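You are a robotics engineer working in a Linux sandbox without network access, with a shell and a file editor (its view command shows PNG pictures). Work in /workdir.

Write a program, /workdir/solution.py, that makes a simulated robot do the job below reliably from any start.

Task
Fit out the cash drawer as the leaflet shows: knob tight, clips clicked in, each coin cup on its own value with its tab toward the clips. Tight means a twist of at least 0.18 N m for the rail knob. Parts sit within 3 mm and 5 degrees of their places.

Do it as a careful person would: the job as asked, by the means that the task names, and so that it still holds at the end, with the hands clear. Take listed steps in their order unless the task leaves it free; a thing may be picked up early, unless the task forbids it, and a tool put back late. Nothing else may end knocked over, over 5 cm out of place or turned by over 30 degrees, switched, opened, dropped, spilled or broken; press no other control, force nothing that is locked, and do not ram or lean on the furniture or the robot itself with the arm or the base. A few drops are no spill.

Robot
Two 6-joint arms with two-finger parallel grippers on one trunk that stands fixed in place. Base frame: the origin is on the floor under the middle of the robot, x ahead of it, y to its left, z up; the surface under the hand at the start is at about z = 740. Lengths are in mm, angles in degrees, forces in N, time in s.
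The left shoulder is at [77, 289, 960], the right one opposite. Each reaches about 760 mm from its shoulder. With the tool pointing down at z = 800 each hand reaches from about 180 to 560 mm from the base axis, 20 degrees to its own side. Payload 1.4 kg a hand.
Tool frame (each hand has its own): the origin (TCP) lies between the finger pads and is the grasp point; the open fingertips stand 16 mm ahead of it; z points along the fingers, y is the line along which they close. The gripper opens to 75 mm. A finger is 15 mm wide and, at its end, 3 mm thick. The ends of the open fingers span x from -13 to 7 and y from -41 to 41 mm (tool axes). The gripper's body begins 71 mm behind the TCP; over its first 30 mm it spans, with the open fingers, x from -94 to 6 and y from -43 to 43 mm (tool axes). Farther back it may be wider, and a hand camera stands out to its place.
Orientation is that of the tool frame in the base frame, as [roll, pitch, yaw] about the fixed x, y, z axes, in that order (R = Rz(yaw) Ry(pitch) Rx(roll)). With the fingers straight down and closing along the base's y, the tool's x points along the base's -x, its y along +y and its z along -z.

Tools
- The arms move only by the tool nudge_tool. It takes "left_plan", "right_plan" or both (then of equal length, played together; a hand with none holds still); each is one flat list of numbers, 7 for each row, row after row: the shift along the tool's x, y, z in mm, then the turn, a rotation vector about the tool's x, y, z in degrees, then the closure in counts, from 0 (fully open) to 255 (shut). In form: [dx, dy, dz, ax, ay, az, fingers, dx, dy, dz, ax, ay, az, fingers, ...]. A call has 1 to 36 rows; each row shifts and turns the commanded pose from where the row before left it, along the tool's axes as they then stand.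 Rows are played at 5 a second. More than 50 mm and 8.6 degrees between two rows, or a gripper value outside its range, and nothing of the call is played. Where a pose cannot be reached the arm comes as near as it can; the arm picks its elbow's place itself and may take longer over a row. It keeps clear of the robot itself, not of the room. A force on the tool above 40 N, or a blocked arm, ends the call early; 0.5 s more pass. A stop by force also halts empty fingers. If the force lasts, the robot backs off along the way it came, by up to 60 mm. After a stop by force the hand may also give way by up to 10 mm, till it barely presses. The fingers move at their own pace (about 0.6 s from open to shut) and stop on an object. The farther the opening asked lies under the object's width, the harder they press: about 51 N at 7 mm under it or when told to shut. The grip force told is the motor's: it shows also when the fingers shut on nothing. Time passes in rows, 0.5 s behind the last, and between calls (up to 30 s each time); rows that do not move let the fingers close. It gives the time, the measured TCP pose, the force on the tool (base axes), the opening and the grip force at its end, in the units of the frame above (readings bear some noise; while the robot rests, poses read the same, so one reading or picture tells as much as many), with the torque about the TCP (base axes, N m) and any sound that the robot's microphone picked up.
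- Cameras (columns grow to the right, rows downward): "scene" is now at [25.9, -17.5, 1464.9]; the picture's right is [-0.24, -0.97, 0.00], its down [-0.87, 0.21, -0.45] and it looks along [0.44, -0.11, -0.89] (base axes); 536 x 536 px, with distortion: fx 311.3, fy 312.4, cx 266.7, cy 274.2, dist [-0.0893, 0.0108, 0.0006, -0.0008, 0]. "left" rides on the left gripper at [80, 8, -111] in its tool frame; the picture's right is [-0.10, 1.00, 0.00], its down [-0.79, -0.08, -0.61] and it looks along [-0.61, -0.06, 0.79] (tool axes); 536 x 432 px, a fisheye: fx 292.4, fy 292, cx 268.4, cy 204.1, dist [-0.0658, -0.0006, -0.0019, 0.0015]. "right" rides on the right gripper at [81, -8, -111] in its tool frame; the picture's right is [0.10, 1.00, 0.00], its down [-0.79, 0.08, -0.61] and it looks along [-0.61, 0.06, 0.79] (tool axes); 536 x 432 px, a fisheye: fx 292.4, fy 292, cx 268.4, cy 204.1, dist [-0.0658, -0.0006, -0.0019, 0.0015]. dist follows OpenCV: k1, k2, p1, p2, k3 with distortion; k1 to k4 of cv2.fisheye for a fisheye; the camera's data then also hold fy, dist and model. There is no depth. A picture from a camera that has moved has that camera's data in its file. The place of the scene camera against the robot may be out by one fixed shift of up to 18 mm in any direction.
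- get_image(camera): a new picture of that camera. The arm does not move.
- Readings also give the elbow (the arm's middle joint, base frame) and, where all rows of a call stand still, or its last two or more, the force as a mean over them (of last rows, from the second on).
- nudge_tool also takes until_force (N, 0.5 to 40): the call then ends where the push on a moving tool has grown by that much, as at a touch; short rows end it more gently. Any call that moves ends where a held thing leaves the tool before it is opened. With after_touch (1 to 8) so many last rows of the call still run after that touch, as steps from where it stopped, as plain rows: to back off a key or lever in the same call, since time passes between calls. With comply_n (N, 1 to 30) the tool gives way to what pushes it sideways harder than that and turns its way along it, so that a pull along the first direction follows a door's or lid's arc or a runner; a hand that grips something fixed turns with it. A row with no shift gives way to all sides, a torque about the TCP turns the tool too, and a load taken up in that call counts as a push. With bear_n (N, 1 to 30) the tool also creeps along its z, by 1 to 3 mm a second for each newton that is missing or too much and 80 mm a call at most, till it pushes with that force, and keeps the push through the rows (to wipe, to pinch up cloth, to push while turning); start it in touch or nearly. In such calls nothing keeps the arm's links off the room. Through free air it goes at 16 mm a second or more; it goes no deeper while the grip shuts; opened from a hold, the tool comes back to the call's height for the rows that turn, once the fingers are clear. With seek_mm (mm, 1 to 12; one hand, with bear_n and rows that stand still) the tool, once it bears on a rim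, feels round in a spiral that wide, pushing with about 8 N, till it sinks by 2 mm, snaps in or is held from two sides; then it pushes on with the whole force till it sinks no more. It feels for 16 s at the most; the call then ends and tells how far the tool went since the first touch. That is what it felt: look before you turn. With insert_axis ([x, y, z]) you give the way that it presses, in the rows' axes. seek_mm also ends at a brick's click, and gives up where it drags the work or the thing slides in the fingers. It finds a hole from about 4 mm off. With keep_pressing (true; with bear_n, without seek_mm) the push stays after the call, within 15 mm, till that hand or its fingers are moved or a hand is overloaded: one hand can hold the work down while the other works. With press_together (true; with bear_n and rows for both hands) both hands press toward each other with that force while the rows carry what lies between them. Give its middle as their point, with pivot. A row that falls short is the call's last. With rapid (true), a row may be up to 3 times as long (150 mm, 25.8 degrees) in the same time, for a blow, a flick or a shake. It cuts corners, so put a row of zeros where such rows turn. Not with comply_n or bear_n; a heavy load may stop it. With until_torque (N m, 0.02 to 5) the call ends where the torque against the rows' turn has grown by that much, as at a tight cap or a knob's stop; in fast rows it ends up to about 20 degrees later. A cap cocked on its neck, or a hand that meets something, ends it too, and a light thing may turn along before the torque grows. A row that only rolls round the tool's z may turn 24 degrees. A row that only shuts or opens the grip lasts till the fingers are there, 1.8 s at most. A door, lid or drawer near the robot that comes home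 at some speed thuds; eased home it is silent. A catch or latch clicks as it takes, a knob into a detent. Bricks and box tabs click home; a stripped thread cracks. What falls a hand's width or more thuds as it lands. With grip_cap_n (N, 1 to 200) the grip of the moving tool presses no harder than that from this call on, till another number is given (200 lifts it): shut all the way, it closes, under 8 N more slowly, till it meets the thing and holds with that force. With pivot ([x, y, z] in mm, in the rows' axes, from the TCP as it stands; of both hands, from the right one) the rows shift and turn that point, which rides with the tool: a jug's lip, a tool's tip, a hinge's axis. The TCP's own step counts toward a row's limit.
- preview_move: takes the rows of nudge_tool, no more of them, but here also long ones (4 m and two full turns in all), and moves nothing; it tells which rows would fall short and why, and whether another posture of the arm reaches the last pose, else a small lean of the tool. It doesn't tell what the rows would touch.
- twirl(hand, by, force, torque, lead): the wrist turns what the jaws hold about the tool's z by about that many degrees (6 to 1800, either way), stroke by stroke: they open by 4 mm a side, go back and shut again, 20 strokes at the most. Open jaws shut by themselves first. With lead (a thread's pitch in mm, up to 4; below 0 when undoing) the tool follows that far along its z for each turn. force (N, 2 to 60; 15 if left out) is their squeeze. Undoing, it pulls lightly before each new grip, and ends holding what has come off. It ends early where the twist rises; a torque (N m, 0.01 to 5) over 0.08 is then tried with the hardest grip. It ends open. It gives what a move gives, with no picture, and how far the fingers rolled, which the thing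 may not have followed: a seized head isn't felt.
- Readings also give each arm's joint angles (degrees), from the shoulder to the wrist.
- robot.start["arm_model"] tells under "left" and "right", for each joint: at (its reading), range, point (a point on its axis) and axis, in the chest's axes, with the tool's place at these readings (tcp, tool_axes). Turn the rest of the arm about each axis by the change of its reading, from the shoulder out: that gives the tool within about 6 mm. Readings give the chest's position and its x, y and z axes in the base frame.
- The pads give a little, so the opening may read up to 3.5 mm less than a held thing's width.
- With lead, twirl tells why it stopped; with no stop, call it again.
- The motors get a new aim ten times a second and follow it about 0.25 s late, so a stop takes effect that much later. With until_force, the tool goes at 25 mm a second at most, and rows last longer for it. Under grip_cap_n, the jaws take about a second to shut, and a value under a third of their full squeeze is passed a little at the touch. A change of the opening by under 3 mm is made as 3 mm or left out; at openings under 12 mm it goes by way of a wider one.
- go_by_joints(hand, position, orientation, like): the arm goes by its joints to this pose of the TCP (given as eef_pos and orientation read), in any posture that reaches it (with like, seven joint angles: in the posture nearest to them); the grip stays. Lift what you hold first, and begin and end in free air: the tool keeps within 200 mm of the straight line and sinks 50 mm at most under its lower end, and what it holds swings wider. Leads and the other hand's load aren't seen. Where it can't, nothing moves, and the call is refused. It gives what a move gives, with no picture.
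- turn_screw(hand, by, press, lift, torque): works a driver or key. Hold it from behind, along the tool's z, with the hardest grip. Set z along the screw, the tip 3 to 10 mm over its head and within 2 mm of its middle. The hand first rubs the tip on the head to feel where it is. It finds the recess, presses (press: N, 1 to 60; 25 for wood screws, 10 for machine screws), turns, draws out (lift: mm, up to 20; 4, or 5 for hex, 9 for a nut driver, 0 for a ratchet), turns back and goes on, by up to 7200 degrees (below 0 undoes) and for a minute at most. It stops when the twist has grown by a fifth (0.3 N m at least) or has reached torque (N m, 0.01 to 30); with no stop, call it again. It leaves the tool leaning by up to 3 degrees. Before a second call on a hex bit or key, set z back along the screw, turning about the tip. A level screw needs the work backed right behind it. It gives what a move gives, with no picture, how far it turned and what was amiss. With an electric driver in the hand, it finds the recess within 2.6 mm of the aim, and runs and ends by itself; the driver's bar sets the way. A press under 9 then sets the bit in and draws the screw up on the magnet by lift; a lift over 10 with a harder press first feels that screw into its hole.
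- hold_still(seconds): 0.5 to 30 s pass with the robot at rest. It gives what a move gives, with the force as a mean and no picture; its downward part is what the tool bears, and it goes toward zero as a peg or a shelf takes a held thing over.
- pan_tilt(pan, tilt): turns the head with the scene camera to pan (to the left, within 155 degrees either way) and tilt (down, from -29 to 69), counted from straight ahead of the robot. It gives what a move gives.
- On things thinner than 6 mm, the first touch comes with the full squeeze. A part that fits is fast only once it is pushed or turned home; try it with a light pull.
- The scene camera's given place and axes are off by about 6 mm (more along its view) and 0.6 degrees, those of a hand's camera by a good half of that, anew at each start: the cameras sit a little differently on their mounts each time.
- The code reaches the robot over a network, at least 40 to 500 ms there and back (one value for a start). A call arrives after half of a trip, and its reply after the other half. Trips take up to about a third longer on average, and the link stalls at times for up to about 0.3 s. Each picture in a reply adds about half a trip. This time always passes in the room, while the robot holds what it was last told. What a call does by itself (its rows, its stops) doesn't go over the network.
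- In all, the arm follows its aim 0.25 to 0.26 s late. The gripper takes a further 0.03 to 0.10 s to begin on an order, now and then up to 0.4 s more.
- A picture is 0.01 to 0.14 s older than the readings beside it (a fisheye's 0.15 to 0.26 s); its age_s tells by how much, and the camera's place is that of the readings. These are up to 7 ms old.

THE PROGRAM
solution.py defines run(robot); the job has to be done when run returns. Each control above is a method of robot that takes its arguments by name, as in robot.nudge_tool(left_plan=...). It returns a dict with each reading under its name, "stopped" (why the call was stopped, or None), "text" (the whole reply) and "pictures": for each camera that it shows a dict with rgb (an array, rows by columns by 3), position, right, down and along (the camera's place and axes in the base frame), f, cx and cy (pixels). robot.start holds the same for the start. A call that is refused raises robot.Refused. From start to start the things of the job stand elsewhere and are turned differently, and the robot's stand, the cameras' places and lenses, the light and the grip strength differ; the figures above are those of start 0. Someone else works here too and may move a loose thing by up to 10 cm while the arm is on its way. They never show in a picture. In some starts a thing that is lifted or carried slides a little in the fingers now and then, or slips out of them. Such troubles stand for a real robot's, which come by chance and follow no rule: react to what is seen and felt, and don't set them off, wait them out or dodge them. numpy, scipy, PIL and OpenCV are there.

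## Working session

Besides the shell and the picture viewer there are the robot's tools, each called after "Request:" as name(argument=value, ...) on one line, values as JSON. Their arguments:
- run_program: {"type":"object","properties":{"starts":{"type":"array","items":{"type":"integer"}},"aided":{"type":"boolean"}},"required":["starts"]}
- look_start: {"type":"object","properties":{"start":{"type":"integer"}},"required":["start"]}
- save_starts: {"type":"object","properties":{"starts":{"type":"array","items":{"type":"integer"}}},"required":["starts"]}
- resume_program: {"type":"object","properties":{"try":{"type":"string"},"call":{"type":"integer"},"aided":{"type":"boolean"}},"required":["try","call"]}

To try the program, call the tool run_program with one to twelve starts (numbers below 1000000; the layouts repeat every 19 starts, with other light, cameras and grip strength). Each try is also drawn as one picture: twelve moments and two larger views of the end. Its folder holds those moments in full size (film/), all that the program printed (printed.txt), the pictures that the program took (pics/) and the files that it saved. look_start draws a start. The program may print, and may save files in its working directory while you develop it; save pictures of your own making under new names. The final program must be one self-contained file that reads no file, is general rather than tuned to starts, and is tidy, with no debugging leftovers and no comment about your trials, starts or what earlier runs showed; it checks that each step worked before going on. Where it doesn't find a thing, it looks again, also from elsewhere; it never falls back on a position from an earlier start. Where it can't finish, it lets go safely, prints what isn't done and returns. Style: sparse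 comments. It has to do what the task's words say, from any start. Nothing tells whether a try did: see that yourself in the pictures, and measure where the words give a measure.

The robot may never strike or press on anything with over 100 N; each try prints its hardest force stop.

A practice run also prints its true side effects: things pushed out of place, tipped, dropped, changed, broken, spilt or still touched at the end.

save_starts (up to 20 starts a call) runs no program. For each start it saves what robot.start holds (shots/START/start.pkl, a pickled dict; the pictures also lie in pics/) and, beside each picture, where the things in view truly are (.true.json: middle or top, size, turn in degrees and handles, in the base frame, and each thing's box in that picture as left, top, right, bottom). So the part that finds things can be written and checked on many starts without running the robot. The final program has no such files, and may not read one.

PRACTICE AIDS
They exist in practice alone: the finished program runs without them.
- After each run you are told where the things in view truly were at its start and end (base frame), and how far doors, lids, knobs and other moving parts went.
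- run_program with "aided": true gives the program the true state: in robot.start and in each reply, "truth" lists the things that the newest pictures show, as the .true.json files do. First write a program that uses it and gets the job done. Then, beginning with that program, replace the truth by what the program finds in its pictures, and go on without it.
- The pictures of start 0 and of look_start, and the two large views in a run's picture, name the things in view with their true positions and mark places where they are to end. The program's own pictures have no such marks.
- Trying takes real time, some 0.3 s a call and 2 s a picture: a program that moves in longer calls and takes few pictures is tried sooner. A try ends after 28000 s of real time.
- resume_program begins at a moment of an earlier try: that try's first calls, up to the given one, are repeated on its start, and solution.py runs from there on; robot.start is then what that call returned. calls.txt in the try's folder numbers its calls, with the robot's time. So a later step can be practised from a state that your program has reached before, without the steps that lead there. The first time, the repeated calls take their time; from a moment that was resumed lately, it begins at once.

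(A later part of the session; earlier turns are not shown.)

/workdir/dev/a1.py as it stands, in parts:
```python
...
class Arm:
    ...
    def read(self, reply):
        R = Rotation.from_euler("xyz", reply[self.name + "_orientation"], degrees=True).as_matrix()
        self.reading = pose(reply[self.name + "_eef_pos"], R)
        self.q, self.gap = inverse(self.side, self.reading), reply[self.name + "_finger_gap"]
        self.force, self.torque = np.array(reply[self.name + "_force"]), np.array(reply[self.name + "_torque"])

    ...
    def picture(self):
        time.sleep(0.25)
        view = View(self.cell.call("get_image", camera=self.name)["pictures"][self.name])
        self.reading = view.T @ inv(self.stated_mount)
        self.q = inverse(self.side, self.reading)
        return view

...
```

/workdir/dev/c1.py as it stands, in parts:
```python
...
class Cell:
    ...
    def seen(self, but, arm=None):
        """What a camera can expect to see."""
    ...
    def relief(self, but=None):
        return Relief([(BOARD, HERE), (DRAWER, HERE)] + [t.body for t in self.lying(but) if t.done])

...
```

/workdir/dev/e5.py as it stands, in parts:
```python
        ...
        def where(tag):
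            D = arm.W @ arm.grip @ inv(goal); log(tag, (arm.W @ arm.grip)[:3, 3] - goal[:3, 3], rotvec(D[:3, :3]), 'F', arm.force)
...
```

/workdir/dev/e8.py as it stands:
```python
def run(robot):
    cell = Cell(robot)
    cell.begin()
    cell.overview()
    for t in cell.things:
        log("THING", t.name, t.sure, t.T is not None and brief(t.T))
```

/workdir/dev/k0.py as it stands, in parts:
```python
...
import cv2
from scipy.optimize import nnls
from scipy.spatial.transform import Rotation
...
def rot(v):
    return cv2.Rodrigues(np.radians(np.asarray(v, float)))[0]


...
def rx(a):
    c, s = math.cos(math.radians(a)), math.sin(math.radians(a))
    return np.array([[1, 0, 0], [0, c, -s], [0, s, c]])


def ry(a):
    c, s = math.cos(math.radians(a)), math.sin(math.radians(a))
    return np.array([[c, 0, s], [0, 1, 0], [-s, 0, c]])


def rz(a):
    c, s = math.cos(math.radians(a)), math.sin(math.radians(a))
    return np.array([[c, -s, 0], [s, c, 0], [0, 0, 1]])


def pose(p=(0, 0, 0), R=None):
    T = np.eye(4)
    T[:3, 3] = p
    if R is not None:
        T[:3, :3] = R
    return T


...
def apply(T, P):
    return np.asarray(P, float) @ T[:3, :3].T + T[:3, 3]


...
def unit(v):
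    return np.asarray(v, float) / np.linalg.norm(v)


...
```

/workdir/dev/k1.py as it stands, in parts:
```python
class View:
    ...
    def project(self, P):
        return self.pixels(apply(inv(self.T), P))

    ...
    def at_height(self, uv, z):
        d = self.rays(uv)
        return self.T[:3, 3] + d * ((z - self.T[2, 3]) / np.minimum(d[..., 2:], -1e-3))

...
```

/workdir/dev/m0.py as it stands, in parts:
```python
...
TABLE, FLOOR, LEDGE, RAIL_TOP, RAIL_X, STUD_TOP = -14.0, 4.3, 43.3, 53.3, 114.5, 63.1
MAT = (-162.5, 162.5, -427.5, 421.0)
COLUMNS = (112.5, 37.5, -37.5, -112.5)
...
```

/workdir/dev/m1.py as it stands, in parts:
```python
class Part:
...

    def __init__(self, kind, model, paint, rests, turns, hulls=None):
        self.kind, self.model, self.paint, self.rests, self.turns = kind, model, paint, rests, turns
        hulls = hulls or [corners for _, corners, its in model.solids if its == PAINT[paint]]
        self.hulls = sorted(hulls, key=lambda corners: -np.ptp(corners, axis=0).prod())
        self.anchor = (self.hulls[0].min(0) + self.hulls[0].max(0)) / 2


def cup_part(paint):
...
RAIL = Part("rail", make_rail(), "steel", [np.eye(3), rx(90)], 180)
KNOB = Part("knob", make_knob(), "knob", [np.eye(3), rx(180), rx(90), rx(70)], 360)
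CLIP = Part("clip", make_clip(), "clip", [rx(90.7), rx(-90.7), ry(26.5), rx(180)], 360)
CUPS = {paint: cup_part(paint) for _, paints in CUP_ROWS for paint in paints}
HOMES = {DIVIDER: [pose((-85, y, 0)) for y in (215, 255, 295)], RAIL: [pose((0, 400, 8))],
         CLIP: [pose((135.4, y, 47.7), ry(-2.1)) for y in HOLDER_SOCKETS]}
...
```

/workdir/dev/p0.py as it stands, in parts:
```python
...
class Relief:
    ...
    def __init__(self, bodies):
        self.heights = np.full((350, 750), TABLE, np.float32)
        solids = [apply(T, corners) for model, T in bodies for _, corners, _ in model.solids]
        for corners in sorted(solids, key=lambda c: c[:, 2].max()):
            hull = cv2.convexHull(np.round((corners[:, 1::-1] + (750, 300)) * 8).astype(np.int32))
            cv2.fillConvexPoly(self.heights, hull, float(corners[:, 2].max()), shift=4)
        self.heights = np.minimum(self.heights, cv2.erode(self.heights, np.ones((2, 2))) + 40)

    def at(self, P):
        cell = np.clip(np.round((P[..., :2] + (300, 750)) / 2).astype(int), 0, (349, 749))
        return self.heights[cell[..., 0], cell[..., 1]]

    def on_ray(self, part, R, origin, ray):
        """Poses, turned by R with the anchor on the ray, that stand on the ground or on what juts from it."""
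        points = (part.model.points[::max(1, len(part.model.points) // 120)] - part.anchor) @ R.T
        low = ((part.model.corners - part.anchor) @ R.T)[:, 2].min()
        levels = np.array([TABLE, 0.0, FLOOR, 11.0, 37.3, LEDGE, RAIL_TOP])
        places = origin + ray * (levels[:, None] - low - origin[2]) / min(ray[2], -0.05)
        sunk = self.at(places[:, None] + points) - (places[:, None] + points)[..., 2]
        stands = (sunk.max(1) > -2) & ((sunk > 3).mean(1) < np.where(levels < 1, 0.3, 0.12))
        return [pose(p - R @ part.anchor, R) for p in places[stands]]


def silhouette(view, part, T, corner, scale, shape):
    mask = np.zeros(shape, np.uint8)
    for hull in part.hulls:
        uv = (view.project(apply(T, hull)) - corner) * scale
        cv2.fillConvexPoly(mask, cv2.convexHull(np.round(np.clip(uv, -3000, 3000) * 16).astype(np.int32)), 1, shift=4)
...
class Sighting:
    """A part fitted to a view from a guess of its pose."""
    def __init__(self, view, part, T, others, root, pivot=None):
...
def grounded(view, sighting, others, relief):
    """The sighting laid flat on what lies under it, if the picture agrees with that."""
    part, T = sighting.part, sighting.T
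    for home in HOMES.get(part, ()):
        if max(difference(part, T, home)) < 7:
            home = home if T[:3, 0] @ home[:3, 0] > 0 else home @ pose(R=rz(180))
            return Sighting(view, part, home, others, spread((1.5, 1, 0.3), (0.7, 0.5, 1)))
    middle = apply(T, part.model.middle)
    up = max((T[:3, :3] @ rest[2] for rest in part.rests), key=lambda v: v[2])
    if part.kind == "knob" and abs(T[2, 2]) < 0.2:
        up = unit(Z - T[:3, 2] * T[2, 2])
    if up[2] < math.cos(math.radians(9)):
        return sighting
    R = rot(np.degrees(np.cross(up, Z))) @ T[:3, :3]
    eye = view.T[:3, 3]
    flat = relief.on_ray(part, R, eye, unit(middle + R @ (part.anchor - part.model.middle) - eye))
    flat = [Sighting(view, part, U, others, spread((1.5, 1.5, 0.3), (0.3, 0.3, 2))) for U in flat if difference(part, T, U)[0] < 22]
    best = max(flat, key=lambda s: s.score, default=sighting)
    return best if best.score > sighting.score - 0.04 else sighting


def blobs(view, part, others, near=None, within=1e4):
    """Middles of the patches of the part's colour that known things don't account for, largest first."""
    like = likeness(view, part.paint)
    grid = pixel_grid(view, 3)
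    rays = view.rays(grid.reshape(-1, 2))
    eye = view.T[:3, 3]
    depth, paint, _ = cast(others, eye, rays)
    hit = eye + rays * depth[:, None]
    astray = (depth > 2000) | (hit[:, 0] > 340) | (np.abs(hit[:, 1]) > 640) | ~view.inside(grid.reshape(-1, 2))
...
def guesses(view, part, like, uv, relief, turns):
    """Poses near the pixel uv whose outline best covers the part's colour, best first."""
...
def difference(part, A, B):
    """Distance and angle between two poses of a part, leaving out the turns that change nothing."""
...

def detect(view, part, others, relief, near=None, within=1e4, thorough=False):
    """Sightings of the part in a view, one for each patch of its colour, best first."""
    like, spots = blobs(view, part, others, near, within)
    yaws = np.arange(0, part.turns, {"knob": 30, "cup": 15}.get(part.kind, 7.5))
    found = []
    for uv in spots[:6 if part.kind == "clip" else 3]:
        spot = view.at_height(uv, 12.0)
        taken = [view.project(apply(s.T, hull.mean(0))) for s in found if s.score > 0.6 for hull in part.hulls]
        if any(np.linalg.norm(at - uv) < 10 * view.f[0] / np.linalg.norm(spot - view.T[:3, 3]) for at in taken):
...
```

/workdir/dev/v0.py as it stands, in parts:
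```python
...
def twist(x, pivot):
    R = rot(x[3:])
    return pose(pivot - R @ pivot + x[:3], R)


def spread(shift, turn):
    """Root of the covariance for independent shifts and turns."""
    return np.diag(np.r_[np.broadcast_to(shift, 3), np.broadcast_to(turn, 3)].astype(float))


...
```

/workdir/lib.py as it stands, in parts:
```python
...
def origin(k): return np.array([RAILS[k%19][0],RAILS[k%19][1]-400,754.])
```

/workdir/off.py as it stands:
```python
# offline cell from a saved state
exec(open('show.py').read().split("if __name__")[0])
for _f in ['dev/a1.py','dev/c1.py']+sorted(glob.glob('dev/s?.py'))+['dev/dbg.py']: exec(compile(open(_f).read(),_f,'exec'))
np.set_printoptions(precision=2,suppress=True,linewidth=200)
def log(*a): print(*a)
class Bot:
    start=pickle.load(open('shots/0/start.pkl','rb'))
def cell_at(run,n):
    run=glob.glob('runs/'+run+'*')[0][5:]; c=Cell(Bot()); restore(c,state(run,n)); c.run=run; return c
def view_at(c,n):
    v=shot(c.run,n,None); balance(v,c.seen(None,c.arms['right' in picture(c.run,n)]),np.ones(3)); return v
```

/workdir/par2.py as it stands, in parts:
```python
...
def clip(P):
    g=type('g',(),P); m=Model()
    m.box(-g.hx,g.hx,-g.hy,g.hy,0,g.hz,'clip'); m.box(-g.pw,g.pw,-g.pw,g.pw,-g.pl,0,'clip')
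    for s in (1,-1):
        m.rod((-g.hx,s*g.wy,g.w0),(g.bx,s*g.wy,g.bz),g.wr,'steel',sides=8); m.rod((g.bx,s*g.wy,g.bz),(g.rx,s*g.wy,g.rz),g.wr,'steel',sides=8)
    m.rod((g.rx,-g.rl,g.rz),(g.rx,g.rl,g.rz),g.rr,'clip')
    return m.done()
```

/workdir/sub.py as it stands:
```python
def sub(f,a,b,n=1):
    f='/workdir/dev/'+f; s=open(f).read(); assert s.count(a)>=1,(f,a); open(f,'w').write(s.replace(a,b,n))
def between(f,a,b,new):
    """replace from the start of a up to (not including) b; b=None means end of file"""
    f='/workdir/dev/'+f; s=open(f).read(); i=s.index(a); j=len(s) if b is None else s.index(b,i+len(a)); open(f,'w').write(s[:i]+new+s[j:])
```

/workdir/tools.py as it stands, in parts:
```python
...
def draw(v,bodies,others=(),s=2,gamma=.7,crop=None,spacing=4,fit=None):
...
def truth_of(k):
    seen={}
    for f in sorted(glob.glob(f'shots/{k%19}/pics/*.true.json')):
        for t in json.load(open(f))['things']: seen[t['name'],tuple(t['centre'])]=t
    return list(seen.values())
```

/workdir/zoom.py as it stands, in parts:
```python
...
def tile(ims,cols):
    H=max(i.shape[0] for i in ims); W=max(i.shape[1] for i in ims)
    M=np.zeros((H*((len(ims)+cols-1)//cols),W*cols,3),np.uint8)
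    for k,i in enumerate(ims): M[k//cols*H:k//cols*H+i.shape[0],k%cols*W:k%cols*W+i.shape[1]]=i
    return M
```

View /workdir/v/b.png

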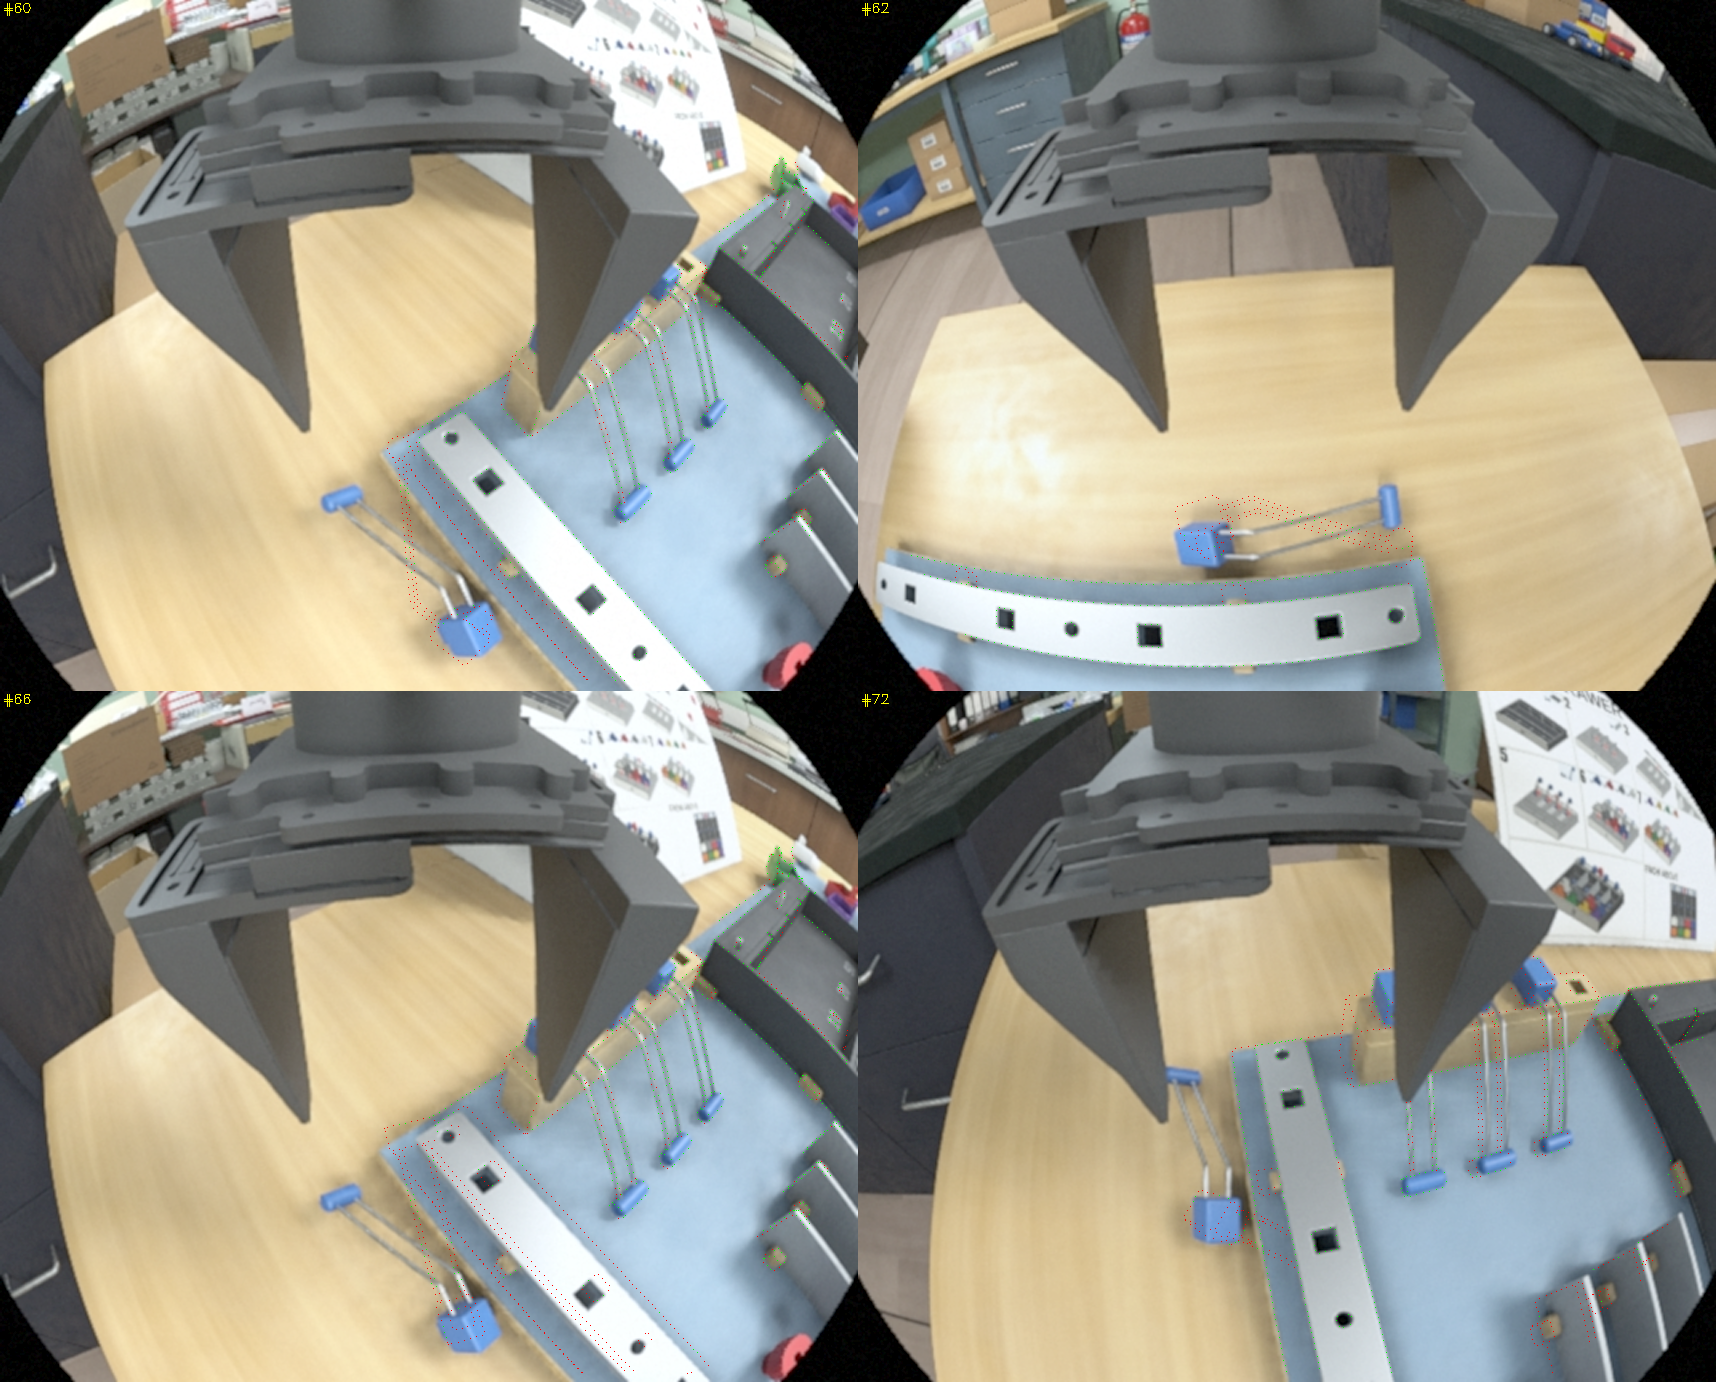

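View /workdir/v/a.png

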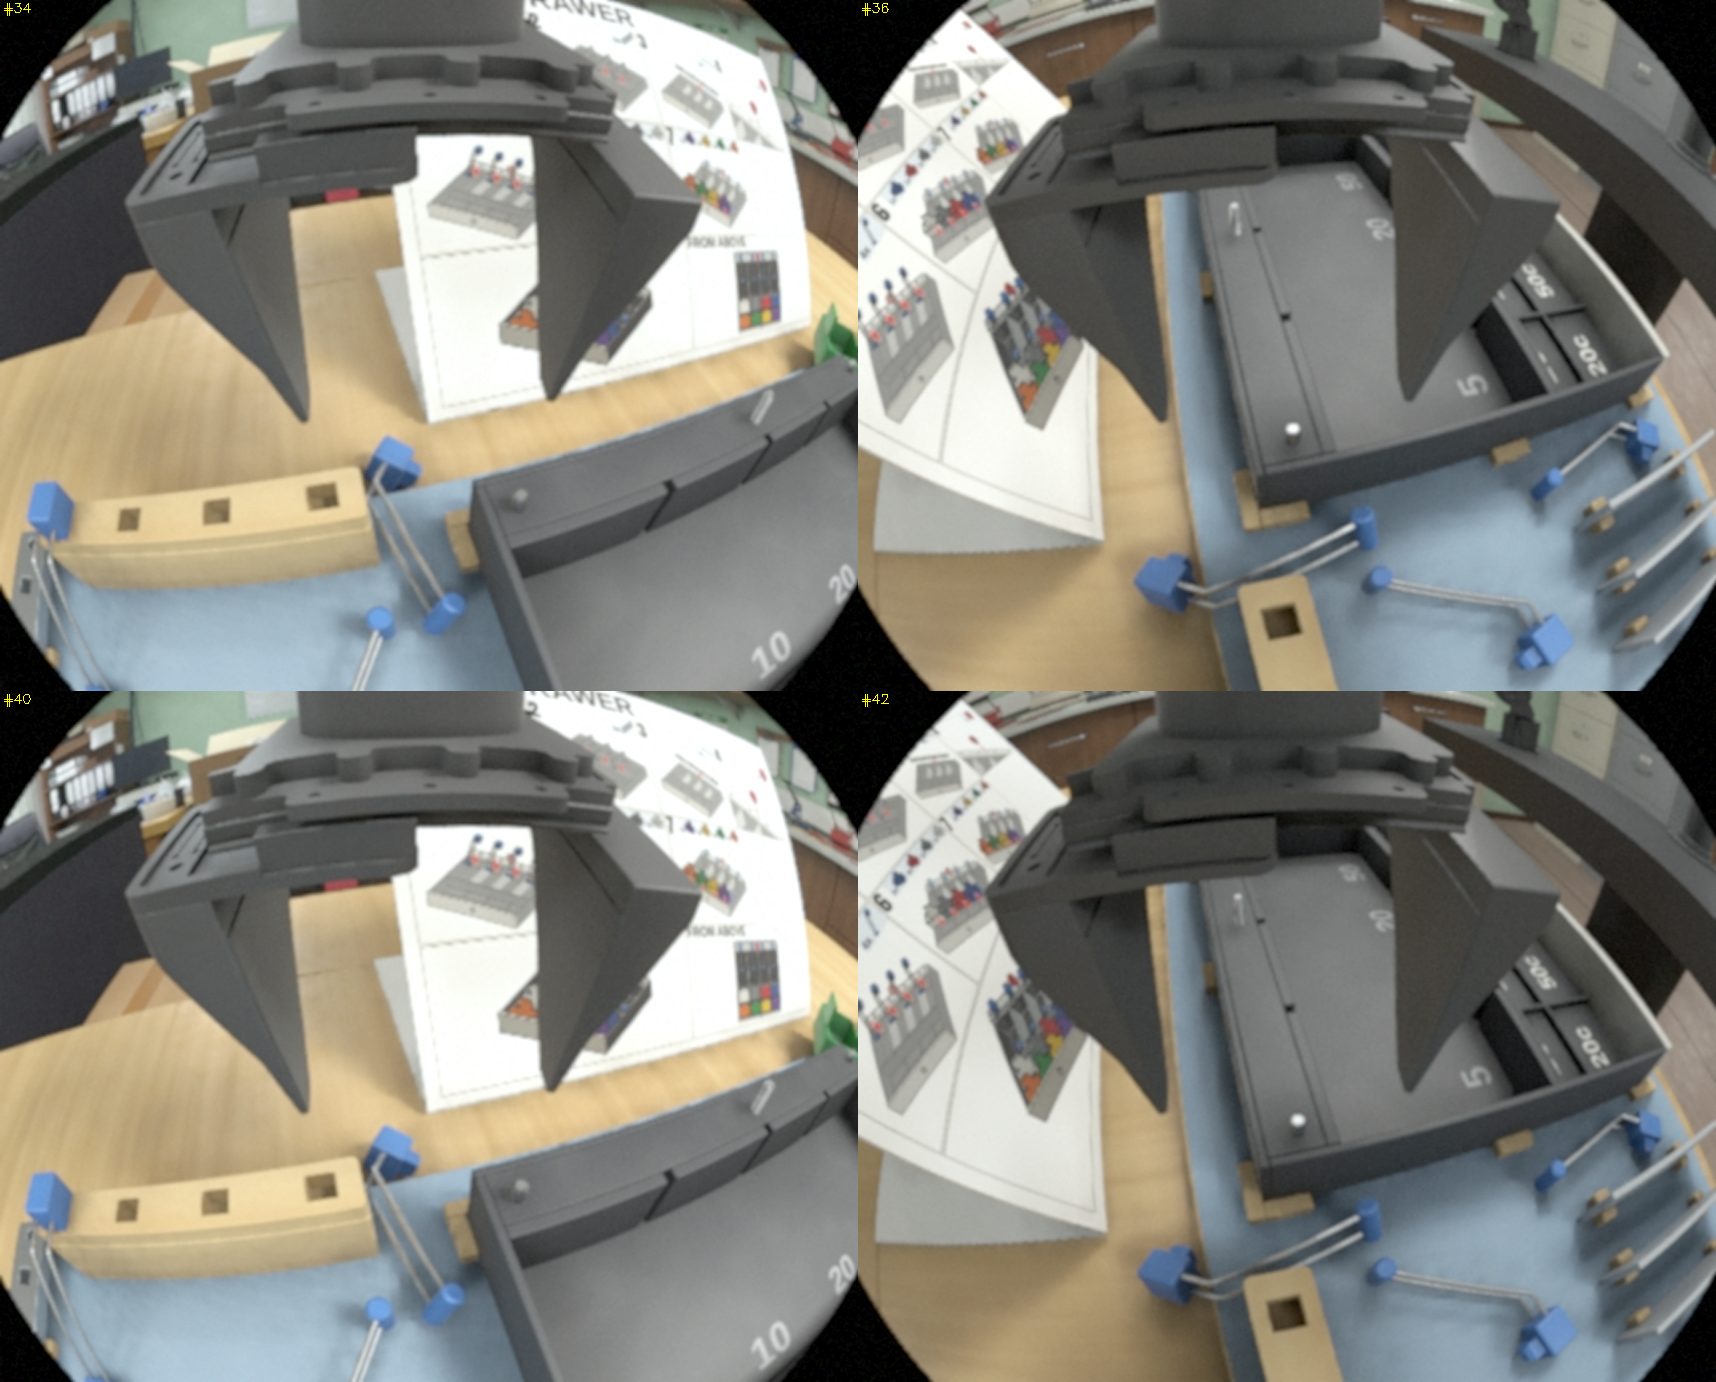

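```bash
cd /workdir && python - <<'E'
from sub import *
sub('m0.py','MAT = (-162.5, 162.5, -427.5, 421.0)','MAT = (-162.5, 162.5, -427.5, 427.5)')
sub('k0.py','from scipy.optimize import nnls','from scipy.optimize import linprog, nnls')
sub('m1.py','''    def __init__(self, kind, model, paint, rests, turns, hulls=None):''','''    def __init__(self, kind, model, paint, rests, turns, hulls=None, mass=None):''')
sub('m1.py','''        self.anchor = (self.hulls[0].min(0) + self.hulls[0].max(0)) / 2
''','''        self.anchor = (self.hulls[0].min(0) + self.hulls[0].max(0)) / 2
        self.mass = self.anchor if mass is None else np.array(mass, float)
''')
sub('m1.py','rx(90), rx(70)], 360)','rx(90), rx(70)], 360, mass=(0, 0, 16))')
sub('m1.py','ry(26.5), rx(180)], 360)','ry(-26.5), rx(180)], 360, mass=(-25, 0, -5))')
sub('p0.py','''        self.heights = np.minimum(self.heights, cv2.erode(self.heights, np.ones((2, 2))) + 40)

    def at(self, P):
        cell = np.clip(np.round((P[..., :2] + (300, 750)) / 2).astype(int), 0, (349, 749))
        return self.heights[cell[..., 0], cell[..., 1]]
''','''        self.heights = np.minimum(self.heights, cv2.erode(self.heights, np.ones((2, 2))) + 40)
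        self.feet = cv2.erode(self.heights, np.ones((5, 5)))

    def at(self, P, lenient=False):
        """Lenient: points that stick in a step's side count as beside it."""
        cell = np.clip(np.round((P[..., :2] + (300, 750)) / 2).astype(int), 0, (349, 749))
        heights, feet = (z[cell[..., 0], cell[..., 1]] for z in (self.heights, self.feet))
        return np.where(lenient & (heights - P[..., 2] > 5), feet, heights)

    def settle(self, part, T, eye):
        """The pose in which the part comes to rest from T, kept on the line of sight."""
        for _ in range(5):
            P, mass = apply(T, part.model.points), apply(T, part.mass)
            lifts = np.c_[np.ones(len(P)), P[:, 1] - mass[1], mass[0] - P[:, 0]]
            up, *tilt = linprog(X, -lifts, P[:, 2] - self.at(P, True), bounds=[(None, None)] + [(-0.12, 0.12)] * 2).x
            sight = unit(mass - eye)
            T = twist(np.r_[sight * up / min(sight[2], -0.3), np.degrees(tilt), 0], mass) @ T
            if abs(up) < 0.3 and np.abs(tilt).max() < 0.01:
                break
        return T
''')
between('p0.py','''    middle = apply(T, part.model.middle)
    up = max(''','''def blobs''','''    rest = relief.settle(part, T, view.T[:3, 3])
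    if max(difference(part, T, rest)) < 28:
        rested = Sighting(view, part, rest, others, spread((1.5, 1.5, 0.5), (0.7, 0.7, 2)))
        if rested.score > sighting.score - 0.06:
            return rested
    sighting.score -= 0.06 + min(0.1, difference(part, T, rest)[0] / 100)
    return sighting


''')
sub('p0.py','''    """The sighting laid flat on what lies under it, if the picture agrees with that."""''','''    """The sighting brought to rest on what lies under it; it counts less if the picture doesn't agree with that."""''')
between('p0.py','''def detect(''',None,'''def lying_poses(view, part, like, uv, relief, thorough):
    """Likely poses of a part seen at the pixel uv, each with a bonus for being usual."""
    spot, leans = view.at_height(uv, 12.0), [np.eye(3)]
    yaws = np.arange(0, part.turns, {"knob": 30, "cup": 15}.get(part.kind, 7.5))
    for axis, edge, out in ((0, MAT[1], Y), (0, MAT[0], -Y), (1, MAT[2], X), (1, MAT[3], -X)):
        if part.kind == "cup" and abs(spot[axis] - edge) < 50:
            leans.append(rot(out * 19))
    if thorough:
        leans += [rot(rz(a) @ X * b) for a in range(0, 360, 60) for b in (20, 40)]
    lists = []
    for rest in part.rests:
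        turns = yaws[:1] if part.kind == "knob" and abs(rest[2, 2]) > 0.9 else yaws
        lists.append(guesses(view, part, like, uv, relief, [lean @ rz(yaw) @ rest for lean in leans for yaw in turns]))
    most = max([ranked[0][0] for ranked in lists if ranked], default=0)
    for index, ranked in enumerate(lists):
        usual, tried = index == 0 and part.kind != "clip", []
        for fill, T in ranked[:40]:
            room = len(tried) < (4 if usual or thorough else 2)
            if room and fill > (0.7 if usual else 0.85) * most and all(max(difference(part, T, U)) > 14 for U in tried):
                tried.append(T)
                yield T, 0.05 * usual


def spanning_poses(view, head, rollers, relief):
    """Poses of a clip with its head at one pixel and its roller at one of some others."""
    def places(uv, up):
        spots = [view.at_height(uv, level + up) for level in (TABLE, 0.0, FLOOR, 11.0, LEDGE, RAIL_TOP)]
        return [p for p in spots if any(abs(relief.at(p + 7 * e) + up - p[2]) < 2 for e in (X, -X, Y, -Y))]

    def frame(axis, beside):
        across = unit(np.cross(beside, axis))
        return np.c_[axis, across, np.cross(axis, across)]

    span = CLIP.hulls[1].mean(0) - CLIP.anchor
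    pairs = [(abs(np.linalg.norm(b - a) - np.linalg.norm(span)), k, a, b)
             for k, roller in enumerate(rollers) for a in places(head, 12.0) for b in places(roller, 8.0)]
    tried = set()
    for wrong, k, a, b in sorted(pairs, key=lambda p: p[0]):
        if wrong < 14 and k not in tried and len(tried) < 2:
            tried.add(k)
            for roll in range(0, 360, 30):
                R = frame(unit(b - a), Z) @ rx(roll) @ frame(unit(span), Y).T
                yield pose((a + b) / 2 - R @ (CLIP.anchor + span / 2), R), 0.0


def detect(view, part, others, relief, near=None, within=1e4, thorough=False):
    """Sightings of the part in a view, one for each patch of its colour, best first."""
    like, spots = blobs(view, part, others, near, within)
    found = []
    for uv in spots[:6 if part.kind == "clip" else 3]:
        pixel = view.f[0] / np.linalg.norm(view.at_height(uv, 12.0) - view.T[:3, 3])
        taken = [view.project(apply(s.T, hull.mean(0))) for s in found if s.score > 0.6 for hull in part.hulls]
        if any(np.linalg.norm(at - uv) < 10 * pixel for at in taken):
            continue
        sources = [lying_poses(view, part, like, uv, relief, thorough)]
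        if part is CLIP:
            sources.insert(0, spanning_poses(view, uv, spots, relief))
        best = []
        for source in sources:
            if not best or best[0].score < 0.72:
                root = spread((2.5, 2.5, 3), (3.5, 3.5, 5))
                tried = [(Sighting(view, part, T, others, root), bonus) for T, bonus in source]
                tried = [s for s, _ in sorted(tried, key=lambda t: -t[0].score - t[1])]
                tried = [s for k, s in enumerate(tried[:4]) if s.score > tried[0].score - 0.1
                         and all(max(difference(part, s.T, before.T)) > 6 for before in tried[:k])]
                best += [grounded(view, Sighting(view, part, s.T, others, spread(2, 2.5)), others, relief) for s in tried]
                best.sort(key=lambda s: -s.score - 0.04 * (part.kind == "cup" and s.T[2, 2] > 0.8))
        found += best[:1]
    return sorted(found, key=lambda s: -s.score)
''')
E
cat > td.py <<'E'
exec(open('off.py').read())
def truths(k,word):
    return [np.array(t['centre'])-origin(k) for t in truth_of(k) if word in t['name']]
def view_fix(c,n):
    v=view_at(c,n); return v
def test(run,n,part,near=None,hide=None,thorough=False,state_n=None):
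    c=cell_at(run,state_n or n); v=view_at(c,n); arm=c.arms['right' in picture(c.run,n)]
    for t in c.things:
        if t.part is part and t.T is not None and not any(difference(part,t.T,h)[0]<9 for h in HOMES.get(part,())): t.T=None; t.sure=False
    t0=time.time(); f=detect(v,part,c.seen(None,arm),c.relief(),near,160,thorough)
    k=int(c.run.split('start')[1]); tr=truths(k,part.kind if part.kind!='clip' else 'note clip')
    print(run,n,'%.1fs'%(time.time()-t0))
    for s in f: 
        m=apply(s.T,part.model.middle); print('   ',s,'mid',m,'err',min((m-x for x in tr),key=np.linalg.norm))
    return v,f,c,arm
if __name__=='__main__' or 1:
  pass
E
cat > t.py <<'E'
__name__='x'
exec(open('td.py').read())
for n in (57,60,62,64,66,72): test('022_start0',n,CLIP)
for n in (15,32,34,36): test('022_start10',n,CLIP)
for n in (15,50,52): test('022_start4',n,CLIP)
test('022_start10',25,CUPS['purple']); test('022_start10',29,CUPS['orange']); test('022_start10',29,CUPS['white']); test('022_start0',27,CUPS['grey']); test('022_start12',15,KNOB)
E
python t.py
```

```text
022_start0 57 0.5s
022_start0 60 0.6s
    <0.77 sup0.71 n233 col0.79 bl0.09 sh1.00 [ 65.54 450.99  -7.06] r[-39.1  -48.45 165.92]> mid [104.24 451.88  -2.94] err [  4.24 107.88 -35.94]
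022_start0 62 0.7s
    <0.80 sup0.78 n221 col0.78 bl0.07 sh1.00 [ 65.9  445.61  -7.5 ] r[-38.12 -48.06 166.06]> mid [104.64 446.48  -3.84] err [  4.64 102.48 -36.84]
022_start0 64 0.5s
    <0.44 sup0.36 n99 col0.61 bl0.18 sh0.75 [ 68.53 446.35   5.51] r[ -21.18 -160.91   -3.33]> mid [106.08 436.29   7.54] err [  6.08  92.29 -25.46]
022_start0 66 0.6s
    <0.76 sup0.72 n232 col0.80 bl0.09 sh1.00 [ 65.87 449.61  -8.24] r[-39.24 -48.27 165.91]> mid [104.56 450.45  -4.07] err [  4.56 106.45 -37.07]
022_start0 72 0.6s
    <0.76 sup0.71 n168 col0.84 bl0.08 sh0.98 [ 65.45 445.61  -9.1 ] r[-39.53 -49.6  165.39]> mid [104.11 446.44  -4.75] err [  4.11 102.44 -37.75]
022_start10 15 1.3s
    <0.76 sup0.46 n70 col0.99 bl0.08 sh0.80 [ 31.02 265.89   8.91] r[-62.44 -80.97  80.57]> mid [ 54.06 234.52   9.6 ] err [ 0.06  0.52 -0.4 ]
    <0.10 sup0.28 n103 col0.61 bl0.33 sh0.68 [182.32 182.01   6.63] r[ -59.82 -169.34   -3.18]> mid [210.55 158.68  19.8 ] err [ 71.55 -20.32  13.8 ]
022_start10 32 2.9s
    <0.83 sup0.58 n133 col0.93 bl0.07 sh1.00 [ 31.68 265.69   8.65] r[-62.37 -81.66  81.36]> mid [ 55.2  234.69   9.62] err [ 1.2   0.69 -0.38]
    <0.78 sup0.56 n208 col0.96 bl0.14 sh1.00 [-97.88 193.86   8.88] r[ -33.28 -109.69  108.95]> mid [-59.78 185.95   9.84] err [-113.78  -48.05   -0.16]
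    <0.14 sup0.21 n147 col0.33 bl0.14 sh0.99 [ 81.88 195.09  17.58] r[112.94  13.72  38.96]> mid [ 44.26 189.49   9.31] err [ -9.74 -44.51  -0.69]
022_start10 34 3.0s
    <0.61 sup0.58 n193 col0.83 bl0.19 sh1.00 [178.35 174.26  -4.87] r[-59.82  32.41 -11.29]> mid [140.42 178.82   2.57] err [ 1.42 -0.18 -3.43]
    <0.16 sup0.22 n184 col0.25 bl0.17 sh1.00 [101.26 195.42  26.19] r[ -13.75 -136.33   -5.22]> mid [136.55 188.23  11.44] err [-2.45  9.23  5.44]
022_start10 36 3.6s
    <0.78 sup0.60 n248 col0.90 bl0.14 sh1.00 [ 31.4  264.99   9.52] r[-61.66 -81.28  80.53]> mid [ 54.63 233.76   9.81] err [ 0.63 -0.24 -0.19]
    <0.76 sup0.61 n138 col0.91 bl0.19 sh1.00 [-98.01 194.16   8.67] r[ -32.96 -109.77  108.9 ]> mid [-59.89 186.34   9.5 ] err [-113.89  -47.66   -0.5 ]
    <0.63 sup0.50 n220 col0.75 bl0.15 sh1.00 [177.39 172.97  -3.46] r[-67.81  33.82 -12.05]> mid [139.73 178.29   4.82] err [ 0.73 -0.71 -1.18]
022_start4 15 2.3s
    <0.57 sup0.38 n126 col0.78 bl0.12 sh0.96 [107.86 234.9    8.93] r[-64.24 -78.5   78.24]> mid [129.03 202.25   9.6 ] err [ 30.03 -97.75 -23.4 ]
    <0.45 sup0.83 n16 col0.59 bl0.16 sh0.32 [163.36   2.18   9.04] r[-84.98 -37.85  38.38]> mid [149.73 -34.27   9.64] err [-29.27 -78.27   4.64]
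022_start4 50 1.6s
    <0.84 sup0.69 n145 col0.91 bl0.15 sh0.72 [107.9  233.45   9.1 ] r[-68.14 -73.07  72.65]> mid [124.59 198.29   9.69] err [  25.59 -101.71  -23.31]
    <0.63 sup0.60 n178 col0.81 bl0.18 sh1.00 [153.2   17.28  10.33] r[ -38.27  113.33 -120.74]> mid [179.37  45.08   2.77] err [ 0.37  1.08 -2.23]
022_start4 52 1.0s
    <0.73 sup0.72 n143 col0.96 bl0.20 sh0.82 [154.88  15.89   4.36] r[ -36.7   114.72 -117.06]> mid [180.89  44.31  -1.18] err [ 1.89  0.31 -6.18]
022_start10 25 1.2s
    <0.64 sup0.42 n333 col0.98 bl0.21 sh1.00 [  39.25 -235.58   -0.15] r[-0.79  0.88  0.05]> mid [  39.69 -235.22   25.59] err [-0.31 -0.22 -0.41]
022_start10 29 1.8s
    <0.57 sup0.52 n311 col0.61 bl0.15 sh1.00 [ 133.1  -383.56   -0.75] r[ 1.6  -0.72 90.87]> mid [ 133.36 -384.17   24.99] err [ 0.36 -0.17 -1.01]
022_start10 29 3.0s
    <0.66 sup0.59 n208 col0.69 bl0.15 sh0.67 [  36.48 -432.34   -1.92] r[20.42  0.68 -3.94]> mid [  36.52 -441.33   22.21] err [ 0.52 -0.33 -1.79]
    <0.47 sup0.35 n64 col0.49 bl0.03 sh0.95 [-193.51 -392.33    7.94] r[ -2.11 -88.01  -2.31]> mid [-219.21 -391.06    8.88] err [-92.21 -65.06 -17.12]
022_start0 27 2.9s
    <0.92 sup0.81 n70 col0.79 bl0.07 sh0.82 [ -40.06 -456.77    8.88] r[ 67.58  69.39 -68.4 ]> mid [ -39.34 -482.5     9.18] err [ 1.66 -0.5   0.18]
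    <0.44 sup0.28 n126 col0.52 bl0.03 sh0.95 [-209.18 -378.23   22.77] r[  -0.85 -152.69   -0.09]> mid [-221.04 -378.13   -0.08] err [-101.04  -38.13  -26.08]
022_start12 15 0.4s
    <0.66 sup0.60 n22 col0.85 bl0.16 sh0.68 [220.37 134.18  -6.8 ] r[  13.23  -85.18 -123.31]> mid [215.03 144.82  -1.82] err [-2.97 -0.18 -0.82]
    <0.45 sup0.35 n24 col0.72 bl0.06 sh1.00 [ 170.38 -325.27   14.3 ] r[ 88.49 -24.39 -23.91]> mid [ 163.78 -336.36   14.1 ] err [ -54.22 -481.36   15.1 ]
```

```bash
cd /workdir && python - <<'E'
from sub import *
sub('m1.py','ry(-26.5), rx(180)]','ry(24), rx(180)]')
E
cat > t.py <<'E'
__name__='x'
exec(open('td.py').read())
ims=[]
for run,n,i in (('022_start0',62,0),('022_start0',60,0),('022_start10',32,1),('022_start10',36,0),('022_start10',36,2),('022_start4',52,0)):
    v,f,c,arm=test(run,n,CLIP); s=f[i]
    uv=v.project(apply(s.T,CLIP.model.corners)); m=(uv.min(0)+uv.max(0))/2; cr=(m[0]-85,m[1]-55,m[0]+85,m[1]+55)
    ims.append(draw(v,[(CLIP.model,s.T)],c.seen(None,arm),5,.8,cr,1.5))
cv2.imwrite('v/a.png',tile(ims,2))
E
python t.py >/dev/null
```

```text
(no output)
```

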